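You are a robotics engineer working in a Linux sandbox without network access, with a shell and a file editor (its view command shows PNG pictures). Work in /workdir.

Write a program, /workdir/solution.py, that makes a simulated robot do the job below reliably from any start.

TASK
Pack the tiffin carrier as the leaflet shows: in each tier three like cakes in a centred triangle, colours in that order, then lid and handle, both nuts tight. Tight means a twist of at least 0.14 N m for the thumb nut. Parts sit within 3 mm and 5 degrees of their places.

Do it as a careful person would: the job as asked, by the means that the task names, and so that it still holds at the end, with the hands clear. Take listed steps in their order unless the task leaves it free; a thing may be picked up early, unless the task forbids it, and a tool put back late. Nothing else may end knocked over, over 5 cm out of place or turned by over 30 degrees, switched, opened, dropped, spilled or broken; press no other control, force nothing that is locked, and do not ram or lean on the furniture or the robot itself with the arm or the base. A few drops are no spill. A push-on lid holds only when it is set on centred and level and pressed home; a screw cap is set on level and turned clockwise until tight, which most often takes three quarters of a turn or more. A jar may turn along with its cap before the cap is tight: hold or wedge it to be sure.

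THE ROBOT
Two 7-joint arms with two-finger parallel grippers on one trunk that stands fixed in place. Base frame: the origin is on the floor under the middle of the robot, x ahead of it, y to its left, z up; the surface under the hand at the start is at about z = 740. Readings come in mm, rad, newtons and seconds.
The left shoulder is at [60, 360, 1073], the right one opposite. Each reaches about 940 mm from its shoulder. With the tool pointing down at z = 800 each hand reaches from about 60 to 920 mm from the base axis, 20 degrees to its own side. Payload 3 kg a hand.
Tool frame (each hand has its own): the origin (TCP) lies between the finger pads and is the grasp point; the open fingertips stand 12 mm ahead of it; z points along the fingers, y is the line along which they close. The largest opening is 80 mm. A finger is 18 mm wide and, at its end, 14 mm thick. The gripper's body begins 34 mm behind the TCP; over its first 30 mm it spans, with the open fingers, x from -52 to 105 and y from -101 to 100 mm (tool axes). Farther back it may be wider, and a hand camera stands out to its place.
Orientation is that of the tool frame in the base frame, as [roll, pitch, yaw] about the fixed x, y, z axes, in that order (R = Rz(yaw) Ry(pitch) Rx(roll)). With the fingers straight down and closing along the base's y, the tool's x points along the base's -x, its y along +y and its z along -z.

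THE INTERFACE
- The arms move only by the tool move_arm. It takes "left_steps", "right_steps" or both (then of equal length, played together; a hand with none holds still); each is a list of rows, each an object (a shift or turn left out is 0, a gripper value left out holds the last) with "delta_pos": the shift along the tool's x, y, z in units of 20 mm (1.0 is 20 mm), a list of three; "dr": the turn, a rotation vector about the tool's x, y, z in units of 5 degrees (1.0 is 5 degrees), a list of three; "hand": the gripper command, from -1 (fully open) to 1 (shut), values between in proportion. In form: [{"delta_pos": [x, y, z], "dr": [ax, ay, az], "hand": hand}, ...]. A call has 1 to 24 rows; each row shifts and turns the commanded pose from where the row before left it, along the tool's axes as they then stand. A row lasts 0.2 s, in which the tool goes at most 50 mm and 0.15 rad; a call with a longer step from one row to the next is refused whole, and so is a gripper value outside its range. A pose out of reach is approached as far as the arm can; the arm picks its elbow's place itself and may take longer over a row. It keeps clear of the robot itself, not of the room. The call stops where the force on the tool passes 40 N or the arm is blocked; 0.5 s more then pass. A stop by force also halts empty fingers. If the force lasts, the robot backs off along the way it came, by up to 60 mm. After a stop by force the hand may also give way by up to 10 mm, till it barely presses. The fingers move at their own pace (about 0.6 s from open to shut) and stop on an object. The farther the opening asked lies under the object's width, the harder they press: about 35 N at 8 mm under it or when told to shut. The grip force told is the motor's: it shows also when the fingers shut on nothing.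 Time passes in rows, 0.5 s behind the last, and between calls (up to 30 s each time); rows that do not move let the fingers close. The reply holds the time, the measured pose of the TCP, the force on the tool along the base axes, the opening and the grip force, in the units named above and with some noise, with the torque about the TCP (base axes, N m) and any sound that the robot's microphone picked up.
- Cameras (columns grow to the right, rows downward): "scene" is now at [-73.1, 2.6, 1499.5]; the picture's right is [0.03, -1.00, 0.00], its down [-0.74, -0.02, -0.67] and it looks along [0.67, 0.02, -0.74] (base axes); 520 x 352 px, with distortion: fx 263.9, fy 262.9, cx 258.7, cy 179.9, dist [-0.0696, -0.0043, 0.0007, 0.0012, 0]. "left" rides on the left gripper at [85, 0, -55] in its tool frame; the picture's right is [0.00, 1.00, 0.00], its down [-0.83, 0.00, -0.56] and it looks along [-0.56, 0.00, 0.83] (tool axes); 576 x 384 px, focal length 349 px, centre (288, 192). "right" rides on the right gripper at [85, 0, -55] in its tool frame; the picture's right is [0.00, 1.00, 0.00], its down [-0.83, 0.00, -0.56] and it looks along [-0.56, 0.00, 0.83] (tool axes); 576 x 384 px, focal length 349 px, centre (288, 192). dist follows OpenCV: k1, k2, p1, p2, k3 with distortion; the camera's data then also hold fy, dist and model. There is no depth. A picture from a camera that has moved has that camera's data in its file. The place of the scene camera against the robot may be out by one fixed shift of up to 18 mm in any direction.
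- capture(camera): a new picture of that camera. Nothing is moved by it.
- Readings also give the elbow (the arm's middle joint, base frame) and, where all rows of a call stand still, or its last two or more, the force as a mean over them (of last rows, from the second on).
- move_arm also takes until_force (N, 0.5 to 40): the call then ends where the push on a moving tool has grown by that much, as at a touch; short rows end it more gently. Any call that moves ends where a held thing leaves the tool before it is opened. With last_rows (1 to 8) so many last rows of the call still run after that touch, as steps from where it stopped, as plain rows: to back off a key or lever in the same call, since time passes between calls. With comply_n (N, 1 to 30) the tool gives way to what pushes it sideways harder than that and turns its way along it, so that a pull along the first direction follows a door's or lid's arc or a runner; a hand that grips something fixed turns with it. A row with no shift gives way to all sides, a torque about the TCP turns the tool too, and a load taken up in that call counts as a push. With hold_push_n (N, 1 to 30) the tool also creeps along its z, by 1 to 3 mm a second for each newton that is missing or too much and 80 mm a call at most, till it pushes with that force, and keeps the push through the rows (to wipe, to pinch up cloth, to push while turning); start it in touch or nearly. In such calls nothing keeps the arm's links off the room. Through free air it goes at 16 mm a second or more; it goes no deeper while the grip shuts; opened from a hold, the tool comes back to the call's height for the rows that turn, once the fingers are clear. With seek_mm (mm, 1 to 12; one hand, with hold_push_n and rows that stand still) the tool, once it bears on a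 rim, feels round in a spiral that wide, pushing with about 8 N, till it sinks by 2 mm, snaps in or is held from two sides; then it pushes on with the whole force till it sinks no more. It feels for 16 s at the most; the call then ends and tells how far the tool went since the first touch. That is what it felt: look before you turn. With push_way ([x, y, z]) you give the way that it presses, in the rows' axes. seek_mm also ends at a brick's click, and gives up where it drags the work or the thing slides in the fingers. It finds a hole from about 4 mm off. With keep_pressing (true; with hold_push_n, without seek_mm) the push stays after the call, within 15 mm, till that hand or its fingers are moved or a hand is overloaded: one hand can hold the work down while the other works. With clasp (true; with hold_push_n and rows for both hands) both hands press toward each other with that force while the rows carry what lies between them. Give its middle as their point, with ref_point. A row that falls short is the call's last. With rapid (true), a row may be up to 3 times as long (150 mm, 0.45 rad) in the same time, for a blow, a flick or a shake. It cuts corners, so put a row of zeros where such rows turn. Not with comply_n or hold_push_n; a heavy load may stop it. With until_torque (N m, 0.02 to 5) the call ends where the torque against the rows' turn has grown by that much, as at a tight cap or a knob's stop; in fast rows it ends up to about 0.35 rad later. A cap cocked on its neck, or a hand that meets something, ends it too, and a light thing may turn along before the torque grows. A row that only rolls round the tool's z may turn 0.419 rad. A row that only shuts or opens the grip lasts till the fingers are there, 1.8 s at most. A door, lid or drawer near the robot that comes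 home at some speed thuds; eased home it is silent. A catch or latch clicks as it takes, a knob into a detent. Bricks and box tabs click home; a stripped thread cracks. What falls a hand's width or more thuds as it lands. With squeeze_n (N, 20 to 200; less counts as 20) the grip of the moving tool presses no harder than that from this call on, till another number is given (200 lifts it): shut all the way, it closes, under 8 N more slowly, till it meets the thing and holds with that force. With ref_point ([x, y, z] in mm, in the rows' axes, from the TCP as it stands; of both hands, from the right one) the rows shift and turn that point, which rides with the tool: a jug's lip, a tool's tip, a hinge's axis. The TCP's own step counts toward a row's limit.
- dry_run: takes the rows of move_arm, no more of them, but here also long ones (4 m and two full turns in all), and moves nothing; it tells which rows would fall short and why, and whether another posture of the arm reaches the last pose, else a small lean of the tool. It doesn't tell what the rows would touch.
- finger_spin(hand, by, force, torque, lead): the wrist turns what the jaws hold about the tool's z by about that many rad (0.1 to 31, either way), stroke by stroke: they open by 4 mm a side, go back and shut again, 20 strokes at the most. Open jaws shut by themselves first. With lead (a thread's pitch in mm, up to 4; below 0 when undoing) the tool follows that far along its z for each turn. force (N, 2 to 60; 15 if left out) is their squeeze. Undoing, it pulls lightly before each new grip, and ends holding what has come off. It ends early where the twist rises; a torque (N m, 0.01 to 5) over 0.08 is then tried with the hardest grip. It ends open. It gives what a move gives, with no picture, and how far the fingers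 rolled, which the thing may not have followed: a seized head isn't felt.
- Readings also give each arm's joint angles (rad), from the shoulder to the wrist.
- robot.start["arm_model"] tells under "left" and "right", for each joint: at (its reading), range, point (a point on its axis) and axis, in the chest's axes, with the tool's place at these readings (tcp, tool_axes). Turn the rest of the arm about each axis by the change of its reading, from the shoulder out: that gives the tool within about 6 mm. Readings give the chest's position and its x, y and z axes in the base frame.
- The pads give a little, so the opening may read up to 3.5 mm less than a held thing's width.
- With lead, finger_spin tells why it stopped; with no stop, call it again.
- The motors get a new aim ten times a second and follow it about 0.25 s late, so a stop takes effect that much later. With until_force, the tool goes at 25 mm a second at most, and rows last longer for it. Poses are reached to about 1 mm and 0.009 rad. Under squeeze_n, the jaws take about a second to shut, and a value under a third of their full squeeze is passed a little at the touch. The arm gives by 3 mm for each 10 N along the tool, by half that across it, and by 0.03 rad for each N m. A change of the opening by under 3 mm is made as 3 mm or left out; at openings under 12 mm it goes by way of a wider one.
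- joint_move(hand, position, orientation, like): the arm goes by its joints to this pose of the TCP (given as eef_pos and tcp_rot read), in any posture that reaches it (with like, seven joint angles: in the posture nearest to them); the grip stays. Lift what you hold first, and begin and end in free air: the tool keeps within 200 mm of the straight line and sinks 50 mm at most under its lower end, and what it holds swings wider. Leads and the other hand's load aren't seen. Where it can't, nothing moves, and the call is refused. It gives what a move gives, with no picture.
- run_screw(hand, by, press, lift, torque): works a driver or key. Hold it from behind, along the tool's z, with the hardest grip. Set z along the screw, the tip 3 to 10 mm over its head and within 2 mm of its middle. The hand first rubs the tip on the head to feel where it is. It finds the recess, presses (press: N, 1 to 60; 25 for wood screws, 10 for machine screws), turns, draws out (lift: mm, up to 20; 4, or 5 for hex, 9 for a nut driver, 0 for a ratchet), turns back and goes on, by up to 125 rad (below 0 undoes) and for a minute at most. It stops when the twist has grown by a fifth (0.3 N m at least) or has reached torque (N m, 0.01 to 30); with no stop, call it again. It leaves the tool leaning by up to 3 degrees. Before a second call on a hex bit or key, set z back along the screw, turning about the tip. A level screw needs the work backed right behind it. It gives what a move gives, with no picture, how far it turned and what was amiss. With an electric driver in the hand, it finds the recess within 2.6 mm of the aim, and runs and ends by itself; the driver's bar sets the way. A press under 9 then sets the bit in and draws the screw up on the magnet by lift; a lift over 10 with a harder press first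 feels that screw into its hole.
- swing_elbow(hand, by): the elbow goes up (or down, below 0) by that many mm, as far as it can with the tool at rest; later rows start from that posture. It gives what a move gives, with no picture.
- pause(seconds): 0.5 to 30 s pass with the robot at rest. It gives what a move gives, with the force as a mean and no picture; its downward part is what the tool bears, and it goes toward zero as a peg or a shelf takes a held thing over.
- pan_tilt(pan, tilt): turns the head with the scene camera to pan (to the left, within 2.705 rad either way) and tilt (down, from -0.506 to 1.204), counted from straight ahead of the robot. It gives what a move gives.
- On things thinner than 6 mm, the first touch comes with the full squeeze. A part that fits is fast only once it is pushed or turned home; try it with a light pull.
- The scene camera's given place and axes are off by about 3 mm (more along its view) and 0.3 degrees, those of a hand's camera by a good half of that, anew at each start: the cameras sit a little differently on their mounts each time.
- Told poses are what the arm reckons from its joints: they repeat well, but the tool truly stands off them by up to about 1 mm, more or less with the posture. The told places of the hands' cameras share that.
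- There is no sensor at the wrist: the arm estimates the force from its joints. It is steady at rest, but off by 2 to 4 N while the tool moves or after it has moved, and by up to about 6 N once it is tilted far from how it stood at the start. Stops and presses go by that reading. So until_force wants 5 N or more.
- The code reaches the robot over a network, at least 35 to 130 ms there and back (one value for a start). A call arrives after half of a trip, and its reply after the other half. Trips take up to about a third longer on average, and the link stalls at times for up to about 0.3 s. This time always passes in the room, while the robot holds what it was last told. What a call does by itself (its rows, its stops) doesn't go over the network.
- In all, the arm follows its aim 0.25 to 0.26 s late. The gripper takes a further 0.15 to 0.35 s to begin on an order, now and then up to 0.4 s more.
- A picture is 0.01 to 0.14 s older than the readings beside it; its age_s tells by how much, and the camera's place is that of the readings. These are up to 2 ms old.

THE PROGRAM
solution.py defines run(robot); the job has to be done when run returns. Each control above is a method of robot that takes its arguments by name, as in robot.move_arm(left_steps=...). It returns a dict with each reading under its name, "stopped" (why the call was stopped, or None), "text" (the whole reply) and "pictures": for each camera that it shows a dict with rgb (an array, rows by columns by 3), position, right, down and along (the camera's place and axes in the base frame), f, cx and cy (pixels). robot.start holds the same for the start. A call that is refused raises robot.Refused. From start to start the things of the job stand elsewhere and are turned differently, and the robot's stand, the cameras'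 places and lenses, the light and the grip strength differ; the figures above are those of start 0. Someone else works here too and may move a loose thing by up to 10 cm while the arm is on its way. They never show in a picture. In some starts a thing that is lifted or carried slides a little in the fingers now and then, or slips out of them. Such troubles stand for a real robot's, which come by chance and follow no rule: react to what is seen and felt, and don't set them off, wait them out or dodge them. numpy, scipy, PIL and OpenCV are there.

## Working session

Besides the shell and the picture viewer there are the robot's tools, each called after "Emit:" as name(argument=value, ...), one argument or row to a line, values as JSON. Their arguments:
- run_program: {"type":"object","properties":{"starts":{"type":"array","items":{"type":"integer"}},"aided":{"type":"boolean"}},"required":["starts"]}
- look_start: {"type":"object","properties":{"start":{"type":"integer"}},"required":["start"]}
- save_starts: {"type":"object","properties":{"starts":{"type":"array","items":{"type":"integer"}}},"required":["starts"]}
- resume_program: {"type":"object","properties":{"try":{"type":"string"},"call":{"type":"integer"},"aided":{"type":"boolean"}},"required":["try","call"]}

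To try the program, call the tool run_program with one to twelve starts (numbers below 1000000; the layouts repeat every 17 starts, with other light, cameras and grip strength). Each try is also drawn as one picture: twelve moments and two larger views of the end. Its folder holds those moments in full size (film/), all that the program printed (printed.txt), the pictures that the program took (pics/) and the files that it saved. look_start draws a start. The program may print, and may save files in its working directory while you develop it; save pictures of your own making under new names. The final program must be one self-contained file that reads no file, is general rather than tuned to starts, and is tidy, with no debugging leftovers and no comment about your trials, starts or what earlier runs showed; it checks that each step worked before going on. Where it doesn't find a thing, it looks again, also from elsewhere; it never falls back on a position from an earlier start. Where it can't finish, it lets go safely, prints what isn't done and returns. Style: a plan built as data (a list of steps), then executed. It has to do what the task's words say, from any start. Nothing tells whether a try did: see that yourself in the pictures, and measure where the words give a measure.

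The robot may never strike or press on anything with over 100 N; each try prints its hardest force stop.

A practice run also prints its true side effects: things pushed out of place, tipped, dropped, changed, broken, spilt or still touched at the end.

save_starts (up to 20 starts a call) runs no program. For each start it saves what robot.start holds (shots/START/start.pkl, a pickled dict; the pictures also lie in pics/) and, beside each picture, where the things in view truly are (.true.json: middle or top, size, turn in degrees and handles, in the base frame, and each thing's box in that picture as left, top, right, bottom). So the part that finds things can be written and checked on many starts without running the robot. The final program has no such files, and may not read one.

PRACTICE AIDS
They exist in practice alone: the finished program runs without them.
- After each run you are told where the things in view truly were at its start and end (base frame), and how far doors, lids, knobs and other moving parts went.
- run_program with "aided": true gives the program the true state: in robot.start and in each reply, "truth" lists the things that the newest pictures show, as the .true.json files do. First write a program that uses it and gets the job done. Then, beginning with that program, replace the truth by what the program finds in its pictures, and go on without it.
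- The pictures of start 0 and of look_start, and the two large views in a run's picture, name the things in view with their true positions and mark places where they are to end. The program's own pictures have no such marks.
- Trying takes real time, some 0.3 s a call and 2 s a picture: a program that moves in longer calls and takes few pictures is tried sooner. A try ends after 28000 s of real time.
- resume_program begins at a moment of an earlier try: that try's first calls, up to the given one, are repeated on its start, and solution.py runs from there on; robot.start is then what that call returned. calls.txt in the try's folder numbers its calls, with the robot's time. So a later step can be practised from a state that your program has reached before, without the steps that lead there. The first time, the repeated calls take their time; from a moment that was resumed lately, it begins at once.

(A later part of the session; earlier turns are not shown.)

```bash
cd /workdir; ls dev runs; cat runs/017_start0/notes.txt | tail -40; echo; tail -40 runs/017_start0/log.txt | cut -c1-260
```

```text
dev:
base0.py
base1.py
build.sh
e1.py
e2.py
e3.py
e4.py
e5.py
lab.py
p0_head.py
p1_geom.py
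p2_parts.py
p3_fit.py
p4_arm.py
p5_room.py
p6_hands.py
p7_pack.py
rec.py
show.py

runs:
002_start1
003_start0
004_start16
005_start16
006_start12
007_start12
008_start0
009_start0
009_start1
009_start2
009_start3
009_start4
009_start5
009_start6
009_start7
009_start8
010_start10
010_start11
010_start12
010_start13
010_start14
010_start15
010_start16
010_start9
011_start0
012_start0
013_start0
014_start0
015_start0
016_start0
017_start0
[19] 115s l carrier gap 79.9 grip 0.0 Fz 1.1 frame [642.26 102.1  739.58] yaw -91.6  tilt 0.1 sup 0.97/1072
[21] 128s l under gap 25.8 grip 0.0 Fz 1.7 green tier [694.24 310.78 739.47] yaw 102.0 in hand [  0.6  -61.88  87.24] tilt 0.1 sup 0.98/677
[21] 133s l taken gap 2.7 grip 34.8 Fz 1.9 green tier [694.24 310.78 740.  ] yaw 102.0 in hand [  0.25 -61.82  37.1 ] tilt 0.1 sup 0.98/677
        5.08
[22] 139s l sight gap 2.7 grip 35.2 Fz -0.2 green tier [642.27 101.7  934.14] yaw 88.6 in hand [  0.25 -61.82  37.1 ] tilt 0.2 sup 0.98/677
        green tier [642.02 101.58 934.06] yaw 88.5 in hand [  0.25 -62.09  37.18] tilt 0.7 sup 0.91/213
        green tier [641.81 102.19 933.16] yaw 88.3 in hand [  0.89 -62.03  38.07] tilt 0.0 sup 0.92/215
[22] 139s l carrier gap 2.7 grip 35.2 Fz -0.2 frame [642.08 102.   739.4 ] yaw -91.7  tilt 0.1 sup 0.97/168
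[22] 142s l aligned gap 2.7 grip 35.1 Fz 0.2 [-0.24 -0.16 -0.13 -0.1   0.01 -0.2 ]
[22] 144s l engaged gap 2.7 grip 35.0 Fz -0.5 False
[23] 144s l sight gap 2.7 grip 35.0 Fz -0.5 green tier [642.22 102.22 878.47] yaw 88.5 in hand [  0.25 -62.09  37.18] tilt 0.1 sup 0.98/677
        green tier [642.18 102.17 879.06] yaw 88.4 in hand [  0.23 -62.15  36.6 ] tilt 0.1 sup 0.91/213
        green tier [641.17 101.87 879.65] yaw 88.1 in hand [  0.39 -63.19  36.  ] tilt 1.0 sup 0.92/213
[23] 154s l seated gap 2.7 grip 34.6 Fz 1.2 [-0.58 -0.32  9.43]
[25] 167s l carrier gap 79.9 grip 0.1 Fz 2.8 frame [642.13 102.31 739.41] yaw -91.7  tilt 0.1 sup 0.93/498
        green tier [641.58 102.73 747.45] yaw -92.1  tilt 0.1 sup 0.97/728
[25] 167s l fill gap 79.9 grip 0.1 Fz 2.8 red cake
        []
        0
[26] 181s r staging gap 79.9 grip 0.0 Fz -0.2 red cake [ 414.22 -215.02  739.31] yaw -0.0  tilt 0.0 sup 1.00/144
[27] 188s r under gap 52.0 grip 0.1 Fz 1.1 red cake [ 413.68 -214.8   740.38] yaw 0.0 in hand [ 0.15  0.04 68.42] tilt 0.0 sup 1.00/144
[28] 219s l staging gap 79.9 grip 0.0 Fz 1.8 red cake [459.97 201.11 738.87] yaw -0.0  tilt 0.0 sup 1.00/144
[29] 228s l under gap 51.7 grip 0.0 Fz 1.4 red cake [459.37 201.17 740.48] yaw 0.0 in hand [ 0.24 -0.2  66.52] tilt 0.0 sup 1.00/144
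[30] 257s l staging gap 79.9 grip 0.2 Fz 0.9 red cake [641.56 281.07 737.01] yaw -0.0  tilt 0.0 sup 1.00/144
[31] 265s l under gap 51.7 grip 0.1 Fz 1.5 red cake [640.85 279.98 739.31] yaw 0.0 in hand [ 0.37 -2.24 66.48] tilt 0.0 sup 1.00/144

[27] 197.1 r move_arm n2   -> [ 414.  -214.9  816.9] h 29.9 t 0.1 F [ 1.1 -0.4  0. ] M [ 0.06  0.14 -0.17] gap 33.0 grip 3.2 
[27] 200.1 r move_arm n12   -> [458.4 200.6 817.4] h -259.8 t 0.2 F [1.  0.4 0.8] M [0.04 0.11 0.07] gap 33.0 grip 3.7 
[27] 201.1 r move_arm n2   -> [460.3 199.6 784.7] h -260.3 t 0.2 F [ 0.9  0.  -0.8] M [0.06 0.12 0.12] gap 33.0 grip 3.3 
[27] 202.5 r move_arm n4   -> [459.9 200.9 766.2] h -260.3 t 0.2 F [0.4 0.1 0.2] M [-0.01  0.01  0.16] gap 33.0 grip 3.3 
[27] 203.6 r move_arm n2   -> [460.  200.6 760.3] h -259.8 t 0.2 F [ 0.8 -0.2  0.2] M [-0.01  0.04  0.25] gap 33.0 grip 3.1 
[27] 205.2 r move_arm n2 [41.0]  -> [460.2 200.5 760.3] h -259.8 t 0.2 F [ 0.8 -0.1  0.5] M [-0.02  0.03  0.24] gap 41.1 grip 0.0 
[27] 206.8 r move_arm n5   -> [460.1 200.4 804.9] h -259.8 t 0.2 F [ 1.1 -0.8 -1. ] M [0.14 0.04 0.11] gap 41.1 grip 0.1 
[27] 210.0 r move_arm n9   -> [ 459.5  199.6 1109.7] h -259.8 t 0.2 F [ 0.9 -0.3 -0.1] M [-0.02  0.13 -0.01] gap 41.1 grip 0.2 
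[27] 214.6 r move_arm n19   -> [ 449.2 -520.9 1108.1] h -0.1 t 0.3 F [ 0.1 -0.9 -0.3] M [0.04 0.02 0.04] gap 41.1 grip 0.1 
[27] 217.2 l move_arm n10   -> [ 447.5  198.  1107.6] h 8.4 t 10.0 F [-1.3 -0.3  1.3] M [-0.14 -0.47  0.01] gap 79.9 grip 0.1 
[27] 219.3 l move_arm n7   -> [447.7 197.9 875.2] h 8.4 t 10.0 F [ 0.4 -1.1  1.8] M [-0.07  0.04 -0.01] gap 79.9 grip 0.0 
[28] 223.8 l move_arm n13   -> [460.  201.2 875.5] h -70.1 t 0.1 F [-0.1  0.1  1.9] M [-0.2 -0.1  0. ] gap 79.9 grip 0.0 
[28] 225.8 l move_arm n3   -> [459.6 201.  807. ] h -70.1 t 0.1 F [ 0.4 -1.2  1.4] M [ 0.1  -0.01 -0.2 ] gap 79.9 grip 0.1 
[28] 227.9 l move_arm n2 [52.0]  -> [459.5 201.1 807. ] h -70.1 t 0.1 F [ 0.4 -1.3  1.4] M [ 0.1  -0.01 -0.19] gap 51.7 grip 0.0 
[29] 229.5 l move_arm n4   -> [460.  201.2 787.2] h -70.0 t 0.4 F [-0.4 -1.4  1.2] M [0.14 0.11 0.06] gap 51.7 grip 0.1 
[29] 232.3 l move_arm n11  {'until_force': 8} -> [459.6 201.1 759.2] h -70.0 t 0.1 F [-0.5 -0.6  0.8] M [ 0.19  0.07 -0.14] gap 51.7 grip 0.2 
[29] 234.4 l move_arm n2 [32.5]  -> [459.6 201.1 759.3] h -70.0 t 0.1 F [-0.4 -0.8  0.7] M [ 0.16  0.08 -0.14] gap 27.2 grip 15.2 stopped in row 2 (left hand): the held thing left the tool; the commanded pose is now the measured one
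[29] 236.1 l move_arm n2 [32.5]  -> [459.6 201.1 759.3] h -70.0 t 0.0 F [-0.4 -0.8  0.9] M [ 0.15  0.09 -0.13] gap 33.0 grip 2.4 
[29] 237.5 l move_arm n4   -> [459.2 200.7 783.8] h -70.0 t 0.0 F [-0.3 -0.4  0.9] M [ 0.07 -0.06 -0.24] gap 32.6 grip 2.3 
[29] 238.5 l move_arm n2   -> [459.1 200.8 816.4] h -70.0 t 0.1 F [ 0.1 -0.8  1.8] M [ 0.01 -0.09 -0.2 ] gap 32.6 grip 1.8 
[29] 240.3 l move_arm n6   -> [640.3 281.1 816. ] h -50.1 t 0.4 F [-1.2  0.3  2.6] M [-0.06 -0.09 -0.07] gap 32.6 grip 1.7 
[29] 241.3 l move_arm n2   -> [640.2 278.9 785.1] h -49.6 t 0.1 F [ 0.2 -0.1  1.5] M [-0.1  -0.04  0.05] gap 32.6 grip 1.6 
[29] 242.8 l move_arm n4   -> [640.3 280.3 765.5] h -50.1 t 0.1 F [ 1.9 -0.6  0.5] M [ 0.03  0.18 -0.1 ] gap 32.6 grip 1.7 
[29] 243.8 l move_arm n2   -> [640.4 279.  759.1] h -50.2 t 0.1 F [ 1.5 -1.1  1.1] M [0.11 0.13 0.18] gap 32.6 grip 1.8 
[29] 244.8 l move_arm n2   -> [639.5 279.9 759.1] h -50.2 t 0.4 F [ 1.1 -1.1  1.1] M [0.17 0.09 0.06] gap 32.6 grip 1.6 
[29] 245.8 l move_arm n2   -> [640.4 280.2 759.1] h -49.7 t 0.1 F [ 1.2 -1.4  1.4] M [ 0.14 -0.01  0.04] gap 32.6 grip 1.9 
[29] 247.1 l move_arm n2 [41.0]  -> [640.4 280.2 759.1] h -49.6 t 0.1 F [ 1.3 -1.4  1.5] M [0.15 0.   0.05] gap 40.8 grip 0.1 
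[29] 248.7 l move_arm n5   -> [640.3 280.  804.5] h -49.7 t 0.1 F [ 0.9 -0.1  1.8] M [-0.01  0.13 -0.33] gap 40.8 grip 0.0 
[29] 250.7 l move_arm n4   -> [639.5 280.5 904. ] h -49.6 t 0.1 F [-0.7 -0.8  1.8] M [ 0.03 -0.08 -0.25] gap 40.8 grip 0.1 
[29] 254.1 l move_arm n14   -> [630.6 271.2 904.9] h 37.0 t 10.0 F [-0.4  0.   1.4] M [-0.12  0.02 -0.02] gap 40.8 grip 0.1 
[29] 255.1 l move_arm n2   -> [629.8 273.7 873.6] h 37.4 t 10.0 F [-0.9  0.3  1.5] M [-0.1  -0.37  0.  ] gap 40.8 grip 0.1 
[29] 256.7 l move_arm n2 [80.0]  -> [629.9 273.3 873.6] h 37.4 t 10.0 F [-0.7  0.1  0.9] M [-0.02 -0.25 -0.07] gap 79.9 grip 0.2 
[30] 258.8 l move_arm n2   -> [629.9 272.8 904. ] h 37.5 t 10.0 F [-0.2 -0.5  2.3] M [ 0.04 -0.04 -0.15] gap 79.9 grip 0.1 
[30] 262.2 l move_arm n14   -> [641.5 281.8 903.4] h -50.3 t 0.3 F [-0.5 -0.4  1.7] M [-0.06  0.03 -0.08] gap 79.9 grip 0.0 
[30] 263.6 l move_arm n4   -> [642.5 281.  805.9] h -49.7 t 0.4 F [-0.3 -0.6  1.5] M [-0.22 -0.06  0.02] gap 79.9 grip 0.2 
[30] 265.0 l move_arm n2 [52.0]  -> [642.6 280.8 805.8] h -49.7 t 0.3 F [ 0.  -0.5  1.5] M [-0.21 -0.09  0.04] gap 51.7 grip 0.1 
[31] 266.6 l move_arm n4   -> [641.  280.9 787.1] h -50.2 t 0.2 F [ 0.1 -0.8  2.5] M [ 0.04 -0.07 -0.02] gap 51.7 grip 0.1 
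[31] 269.4 l move_arm n11  {'until_force': 8} -> [640.7 279.3 758.9] h -50.2 t 0.2 F [ 0.  -0.9  2.7] M [-0.03  0.06  0.01] gap 51.7 grip 0.1 
[31] 270.9 l move_arm n2 [32.5]  -> [640.8 279.3 759. ] h -50.2 t 0.3 F [ 0.7 -1.   2.4] M [-0.02  0.07 -0.01] gap 26.9 grip 15.2 stopped in row 2 (left hand): the held thing left the tool; the commanded pose is now the measured one
[31] 272.8 l move_arm n2 [32.5]  -> [640.8 279.3 759. ] h -50.2 t 0.3 F [ 0.8 -1.   2.4] M [-0.03  0.05  0.  ] gap 26.9 grip 14.0 
```

```bash
cd /workdir/dev; wc -l p*.py rec.py e3.py; cat p0_head.py p1_geom.py p2_parts.py
```

```text
   15 p0_head.py
  150 p1_geom.py
  231 p2_parts.py
  261 p3_fit.py
  144 p4_arm.py
  171 p5_room.py
  231 p6_hands.py
  159 p7_pack.py
   43 rec.py
   23 e3.py
 1428 total
"""Packs the tiffin carrier in the order of its leaflet.

Lengths are in mm and angles in degrees. A pose is a 4 x 4 matrix in the base frame. A part's own
origin is the middle of its underside, with x along the line through its two holes or rods.
"""
import functools
import itertools
import math
from collections import namedtuple

import cv2
import numpy as np
from scipy.spatial import ConvexHull, cKDTree
from scipy.spatial.transform import Rotation


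# ---------------------------------------------------------------- geometry

UP = np.array([0.0, 0.0, 1.0])


def vec(*values):
    return np.array(values, float)


def norm(v):
    return np.linalg.norm(v, axis=-1)


def unit(v):
    return v / np.maximum(norm(v), 1e-9)[..., None]


def wrap(angle, period=360.0):
    return (angle + period / 2) % period - period / 2


def bearing(v):
    return math.degrees(math.atan2(v[1], v[0]))


def toward(angle):
    return vec(math.cos(math.radians(angle)), math.sin(math.radians(angle)), 0)


def pose(place=(0, 0, 0), yaw=0.0, pitch=0.0, roll=0.0):
    matrix = np.eye(4)
    matrix[:3, :3] = Rotation.from_euler('xyz', [roll, pitch, yaw], degrees=True).as_matrix()
    matrix[:3, 3] = place
    return matrix


def tool_pose(place, heading=0.0, lean=0.0):
    """Fingers down, the hand's camera facing `heading`, the fingertips leant that way by `lean`."""
    return pose(place, heading, -lean) @ np.diag([-1.0, 1.0, -1.0, 1.0])


def heading_of(tool):
    return bearing(tool[:3, 1]) - 90


def place_of(matrix):
    return matrix[:3, 3].copy()


def yaw_of(matrix):
    return bearing(matrix[:3, 0])


def tilt_of(matrix):
    return math.degrees(math.acos(min(1.0, abs(matrix[2, 2]))))


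def shifted(matrix, by):
    return pose(by) @ matrix


def raised(matrix, by):
    return shifted(matrix, by * UP)


def nudged(matrix, twist):
    """The pose shifted by twist[:3] and turned about its own origin by twist[3:] (rad, base axes)."""
    result = matrix.copy()
    result[:3, :3] = Rotation.from_rotvec(twist[3:]).as_matrix() @ matrix[:3, :3]
    result[:3, 3] += twist[:3]
    return result


def twist_between(start, end):
    turn = Rotation.from_matrix(end[:3, :3] @ start[:3, :3].T).as_rotvec()
    return np.r_[end[:3, 3] - start[:3, 3], turn]


def inverse(matrix):
    return np.linalg.inv(matrix)


def carried(matrix, points):
    return np.asarray(points, float) @ matrix[:3, :3].T + matrix[:3, 3]


def circle(radius, height, count, centre=(0, 0)):
    angle = (np.arange(count) + 0.5) * 2 * np.pi / count
    return np.c_[centre[0] + radius * np.cos(angle), centre[1] + radius * np.sin(angle), np.full(count, height)]


# A solid is a box, or an upright cylinder with an optional bore; a shape is a list of solids.
Solid = namedtuple('Solid', 'centre half bore')


def box(x, y, z):
    spans = np.sort(np.array([x, y, z], float))
    return Solid(spans.mean(1), (spans[:, 1] - spans[:, 0]) / 2, None)


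def drum(radius, z, centre=(0, 0), bore=0.0):
    return Solid(vec(*centre, (z[0] + z[1]) / 2), vec(radius, radius, abs(z[1] - z[0]) / 2), bore)


def distance_to(shape, points):
    """Signed distance from points to a shape."""
    least = np.full(points.shape[:-1], np.inf)
    for centre, half, bore in shape:
        offset = np.abs(points - centre)
        over = offset - half
        if bore is not None:
            radial = np.hypot(offset[..., 0], offset[..., 1])
            over[..., 0] = np.maximum(radial - half[0], bore - radial) if bore else radial - half[0]
            over[..., 1] = -np.inf
        least = np.minimum(least, norm(np.maximum(over, 0)) + np.minimum(over.max(-1), 0))
    return least


def hidden_by(shape, points, eye, shrink):
    """Which points' lines of sight pass through the shape, taken `shrink` smaller all round."""
    ways, hidden = eye - points + 1e-9, np.zeros(len(points), bool)
    for centre, half, bore in shape:
        start, half = points - centre, np.maximum(half - shrink, 0)
        crossings = (np.array([-half, half])[:, None] - start) / ways
        enter = np.maximum(crossings.min(0).max(1), 2 / norm(ways))
        leave = np.minimum(crossings.max(0).min(1), 1)
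        through = enter < leave
        if bore is not None:
            nearest = np.clip(-(start * ways)[:, :2].sum(1) / norm(ways[:, :2]) ** 2, enter, leave)
            radial = norm(start[:, :2] + np.array([nearest, enter, leave])[..., None] * ways[:, :2])
            through &= (radial[0] < half[0]) & (radial.max(0) > bore + shrink)
        hidden |= through
    return hidden


def skin_of(shape, spacing=4.0):
    """Points spread over a shape's surface."""
    clouds = []
    for centre, half, bore in shape:
        axes = [np.linspace(-h, h, int(2 * h / spacing) + 2) for h in half]
        grid = np.stack(np.meshgrid(*axes), -1).reshape(-1, 3)
        if bore is None:
            clouds.append(centre + grid[np.isclose(np.abs(grid), half).any(1)])
            continue
        radial = np.hypot(grid[:, 0], grid[:, 1])
        clouds.append(centre + grid[np.isclose(grid[:, 2], half[2]) & (radial < half[0]) & (radial > bore)])
        clouds += [centre + circle(r, z, int(6.3 * r / spacing) + 4) for r in (half[0], bore) if r for z in axes[2]]
    return np.vstack(clouds)



# ---------------------------------------------------------------- the parts

TABLE = 740.0
HOLES = (-79.0, 79.0)
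ROD_TOP, DISH_FLOOR, DISH_RIM = 180.0, 8.0, 12.0
TIER_RIM, TIER_FLOOR, EAR_UNDER, EAR_TOP = 47.0, 8.0, 34.0, 39.0
TIER_PITCH, LID_SEAT = 44.0, 44.0
KNOB_TOP, BAR_TOP, NUT_TOP, TRAY_TOP = 30.0, 5.0, 14.0, 6.0

# An edge is a run of points with tangents, the part lying to the left as the camera sees it. Its
# tint weighs red, green and blue so that the left side is the higher; ANY takes every contrast.
Edge = namedtuple('Edge', 'points tangents tint')
ANY, LIGHT = vec(0, 0, 0), vec(0.58, 0.58, 0.58)


def ring(radius, height, eye, centre=(0, 0), tint=ANY, hole=False, side=0, spacing=3.0):
    """A level circle; side 1 keeps the arc that faces the eye, side -1 the far arc."""
    points = circle(radius, height, max(20, int(6.3 * radius / spacing)), centre)
    outward = unit((points - vec(*centre, height)))
    keep = side * (unit(eye - points) * outward).sum(1) >= 0.05 * abs(side)
    return Edge(points[keep], np.cross(UP, outward[keep]) * (-1 if hole else 1), tint)


def line(start, end, tint=ANY, spacing=2.0):
    start, end = vec(*start), vec(*end)
    count = max(2, int(norm(end - start) / spacing))
    share = (np.arange(count)[:, None] + 0.5) / count
    return Edge(start + share * (end - start), np.tile(unit(end - start), (count, 1)), tint)


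def flanks(radius, z, eye, centre=(0, 0), tint=ANY, spacing=2.0):
    """The two outlines of an upright cylinder."""
    middle = vec(*centre, 0)
    away = (eye - middle)[:2]
    spread = math.degrees(math.acos(min(1.0, radius / norm(away))))
    right, left = (middle + radius * toward(bearing(away) + sign * spread) for sign in (1, -1))
    return [line(right + z[0] * UP, right + z[1] * UP, tint, spacing),
            line(left + z[1] * UP, left + z[0] * UP, tint, spacing)]


def outline(profile, eye, tint):
    """The silhouette of a convex turned shape, given as (radius, height) pairs."""
    points = np.vstack([circle(radius, height, 60) for radius, height in profile])
    ahead = unit(points.mean(0) - eye)
    right = unit(np.cross(ahead, UP + vec(1e-3, 0, 0)))
    rays = points - eye
    flat = np.c_[rays @ right, rays @ np.cross(right, ahead)] / (rays @ ahead)[:, None]
    corners = points[ConvexHull(flat).vertices]
    steps = np.roll(corners, -1, 0) - corners
    counts = np.ceil(norm(steps) / 2.5).astype(int)
    share = np.concatenate([(np.arange(n) + 0.5) / n for n in counts])[:, None]
    return Edge(np.repeat(corners, counts, 0) + share * np.repeat(steps, counts, 0),
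                np.repeat(unit(steps), counts, 0), tint)


def frame_edges(eye):
    edges = [ring(64.9, DISH_RIM, eye), ring(61.4, DISH_RIM - 0.4, eye, hole=True, side=-1)]
    for x in HOLES:
        corners = [np.sign(x) * vec(along, across, 0) + 4.5 * UP
                   for along, across in ((67, -11), (90, -11), (90, 11), (67, 11))]
        edges += [line(a, b) for a, b in zip(corners, corners[1:])]
        edges += flanks(3.1, (8, ROD_TOP - 24), eye, (x, 0), spacing=4)
        edges += flanks(3.0, (ROD_TOP - 22, ROD_TOP - 2), eye, (x, 0), spacing=0.8)
        edges.append(ring(2.0, ROD_TOP, eye, (x, 0), side=-1))
    return edges


def tier_edges(eye):
    close = norm(eye - TIER_RIM * UP) < 130
    step = 1.2 if close else 3.0
    edges = [ring(64.0, TIER_RIM, eye, side=-1), ring(64.0, TIER_RIM - 0.3, eye, tint=LIGHT, side=1, spacing=step),
             ring(61.0, TIER_RIM, eye, tint=LIGHT, hole=True), *flanks(64.0, (6, TIER_RIM - 4), eye, spacing=step)]
    if close:
        edges.append(ring(64.4, TIER_RIM - 2, eye, tint=-LIGHT, side=1, spacing=step))
    for x in HOLES:
        ear = ring(9.5, EAR_TOP, eye, (x, 0), spacing=1.2)
        free = np.abs(ear.points[:, 0]) > abs(x) - 6
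        edges += [Edge(ear.points[free], ear.tangents[free], ANY),
                  ring(4.45, EAR_TOP, eye, (x, 0), hole=True, spacing=0.9)]
    return edges


def lid_edges(eye):
    return [ring(65.3, 7.2, eye, tint=vec(-0.3, 0.9, 0.3)), ring(17.9, 28.5, eye, tint=-LIGHT, side=-1, spacing=2),
            ring(16.7, 15.0, eye, tint=-LIGHT, side=1, spacing=2), *flanks(17.6, (18, 27), eye, tint=-LIGHT)]


def handle_edges(eye):
    corners = [(x, y, BAR_TOP) for x, y in ((-91, -11), (91, -11), (91, 11), (-91, 11), (-91, -11))]
    edges = [line(a, b) for a, b in zip(corners, corners[1:])]
    for s in (-1, 1):
        edges += [line((36.8 * s, -8 * s, 41.5), (36.8 * s, 8 * s, 41.5), LIGHT, spacing=1),
                  line((34.3 * s, 8 * s, 41.5), (34.3 * s, -8 * s, 41.5), LIGHT, spacing=1)]
    return edges + [ring(4.5, BAR_TOP, eye, (x, 0), hole=True, spacing=0.8) for x in HOLES]


def nut_edges(eye):
    return [ring(12.8, NUT_TOP, eye, tint=vec(0.4, 0.8, -0.45), spacing=1.5),
            ring(3.0, NUT_TOP, eye, tint=vec(0.7, 0.7, 0), hole=True, spacing=0.8)]


def ang_ku_edges(eye):
    return [outline([(17.7, 0.6), (18.4, 7.4), (17.1, 14.2), (9.6, 20.5)], eye, vec(0.7, -0.7, -0.1))]


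def pandan_edges(eye):
    return [outline([(15.5, 0.1), (18.6, 16.9), (16.4, 20.0)], eye, vec(-0.55, 0.8, -0.25)),
            outline([(9.6, 17.9), (8.3, 21.5)], eye, vec(0.6, 0.3, 0.75))]


def apam_edges(eye):
    return [outline([(17.8, 14.5), (18.8, 17.3), (15.0, 23.8)], eye, vec(0.4, 0.4, -0.8))]


# Bounds on log(red / green), log(blue / green) and green in a balanced picture.
COLOURS = {
    'table': ((0.22, -0.42, 30), (0.42, -0.16, 160)),
    'steel': ((-0.03, -0.21, 95), (0.14, 0.08, 999)),
    'slate': ((-0.22, -0.06, 20), (0.04, 0.25, 125)),
    'mint': ((-0.50, -0.45, 45), (-0.07, -0.06, 999)),
    'pink': ((0.22, -0.10, 40), (0.70, 0.18, 999)),
    'cream': ((0.02, -0.56, 70), (0.20, -0.21, 999)),
    'brass': ((0.22, -3.00, 55), (0.48, -0.68, 150)),
    'red': ((0.70, -1.00, 5), (3.00, 0.35, 999)),
    'leaf': ((-1.20, -2.00, 20), (-0.18, -0.45, 999)),
    'yellow': ((-0.02, -3.00, 105), (0.28, -0.70, 999)),
}

# A patch is a level solid that shows a colour from above, or that must not show it.
Patch = namedtuple('Patch', 'colour solid wanted', defaults=[True])


def disc(colour, height, radius, bore=0.0, wanted=True):
    return Patch(colour, drum(radius, (height - 1, height + 1), bore=bore), wanted)


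def strip(colour, height, x, y, wanted=True):
    return Patch(colour, box(x, y, (height - 1, height + 1)), wanted)


class Kind:
    """What a sort of thing looks like. Turned by `period` it looks the same; 0 stands for round."""

    def __init__(self, name, shape, patches, edges=None, period=0, yaws=(0,), roughness=0.0):
        self.name, self.shape, self.patches, self.edges = name, shape, patches, edges
        self.period, self.yaws, self.roughness = period, yaws, roughness
        self.skin = skin_of(shape, 4.0 if edges else 8.0)
        self.radius, self.height = norm(self.skin[:, :2]).max(), self.skin[:, 2].max()


def tier_kind(name, colour):
    shape = [drum(64, (0, TIER_FLOOR)), drum(64, (0, TIER_RIM), bore=61),
             *(drum(9.5, (EAR_UNDER, EAR_TOP), (x, 0), bore=4.45) for x in HOLES)]
    patches = [disc(colour, TIER_RIM, 61, 45), disc(colour, TIER_RIM, 78, 68, False), disc('slate', 28, 14, wanted=False)]
    return Kind(name, shape, patches, tier_edges, period=180)


def cake_kind(name, height, edges, patches, roughness):
    return Kind(name, [drum(18.5, (0, height - 5)), drum(9, (0, height))], patches, edges, roughness=roughness)


FRAME = Kind('frame', [drum(65, (0, DISH_FLOOR)), drum(65, (0, DISH_RIM), bore=61), box((-90, 90), (-11, 11), (0, 4.5)),
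                       *(drum(3, (0, ROD_TOP), (x, 0)) for x in HOLES)],
             [disc('steel', 10, 58), disc('table', 10, 82, 70)], frame_edges, period=180)
GREEN_TIER, PINK_TIER = tier_kind('green tier', 'mint'), tier_kind('pink tier', 'pink')
CREAM_TIER = tier_kind('cream tier', 'cream')
LID = Kind('lid', [drum(65, (0, 7)), drum(48, (0, 11)), drum(28, (0, 14)), drum(17, (0, KNOB_TOP))],
           [disc('mint', 10, 60, 36), disc('slate', 28, 14)], lid_edges)
HANDLE = Kind('handle', [box((-91, 91), (-11, 11), (0, BAR_TOP)), box((-37, 37), (-8, 8), (28, 43.5)),
                         *(box((s * 34, s * 37), (-8, 8), (0, 41.7)) for s in (-1, 1))],
              [strip('steel', 5, (55, 89), (-9, 9)), strip('steel', 5, (-89, -55), (-9, 9)),
               strip('table', 5, (-89, 89), (15, 23)), strip('table', 5, (-89, 89), (-23, -15)),
               strip('steel', 36, (-28, 28), (-4, 4), False)], handle_edges, period=180, yaws=range(0, 180, 5))
NUT = Kind('thumb nut', [drum(13, (0, NUT_TOP))], [disc('brass', 13, 10.5, 5), disc('brass', 13, 22, 16, False)],
           nut_edges, roughness=0.15)
ANG_KU = cake_kind('red cake', 22, ang_ku_edges, [disc('red', 16, 14), disc('red', 16, 27, 22, False)], 0.4)
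PANDAN = cake_kind('green cake', 23, pandan_edges, [disc('steel', 25, 5), disc('leaf', 23, 17, 12.5)], 0.4)
APAM = cake_kind('yellow cake', 26, apam_edges, [disc('yellow', 24, 15), disc('yellow', 24, 27, 22, False)], 0.7)
TRAY = Kind('tray', [box((-66, 66), (-166, 166), (0, TRAY_TOP))],
            [strip('leaf', 6, (-58, 58), (-158, 158)), strip('table', 6, (-66, 66), (-166, 166), False)],
            yaws=range(-20, 21, 2))
LEAFLET = Kind('leaflet', [box((0.577 * z - 4, 0.577 * z + 16), (-215, 215), (z, z + 18)) for z in range(0, 270, 18)],
               [strip('steel', 14, (2, 14), (-205, 205)), strip('steel', 90, (40, 64), (-205, 205)),
                strip('table', 0, (-24, -6), (-205, 205))], yaws=range(-20, 21, 2))
CAKES, TIERS = (ANG_KU, PANDAN, APAM), (GREEN_TIER, PINK_TIER, CREAM_TIER)
STOCK = {TRAY: 1, LEAFLET: 1, FRAME: 1, LID: 1, HANDLE: 1, **dict.fromkeys(TIERS, 1), **dict.fromkeys(CAKES, 3), NUT: 2}


class Thing:
    """One thing in the room; `support` is the share of its edges that the last fit found."""

    def __init__(self, kind, where):
        self.kind, self.pose = kind, where.copy()
        self.support, self.seen = 0.0, 0

    @property
    def place(self):
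        return place_of(self.pose)

    @property
    def skin(self):
        return carried(self.pose, self.kind.skin)

    @property
    def confirmed(self):
        return self.seen >= 20 and self.support > (0.3 if self.kind in CAKES else 0.6)

    def distance(self, points):
        return distance_to(self.kind.shape, carried(inverse(self.pose), points))


HAND_CORNERS = [(x, side * y, z) for x, y, z in ((109, 14, -45), (-52, 18, -41), (19, 101, -34), (-19, 101, -34))
                for side in (-1, 1)]


def hand_shape(gap):
    """The gripper and wrist in the tool frame, with the fingers `gap` apart."""
    shape = [box((-18.5, 18.5), (-101, 101), (-100, -34)), box((-22, 22), (0, 101), (-100, -55)),
             box((-26, 26), (-55, 55), (-100, -34)), drum(34, (-110, -65)), drum(45, (-260, -100)),
             box((-32, 32), (0, 92), (-160, -88)), box((-39, 39), (0, 55), (-160, -95)), drum(26, (-145, -103), (-45, 45)),
             box((-8, 8), (-108, -40), (-122, -80)), box((-52, -25), (-18, 18), (-82, -41)),
             box((71, 109), (-14, 14), (-83, -45)), box((25, 80), (-6, 6), (-96, -66))]
    return shape + finger_shape(gap)


def finger_shape(gap):
    sections = ((9, 0, 15, (-7, 12)), (9.5, 6, 19, (-14, -7)), (10, 10, 22.5, (-21, -14)), (10.5, 12, 26, (-34, -21)))
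    return [box((-half, half), (s * (gap / 2 + inner), s * (gap / 2 + outer)), z)
            for half, inner, outer, z in sections for s in (-1, 1)]
```

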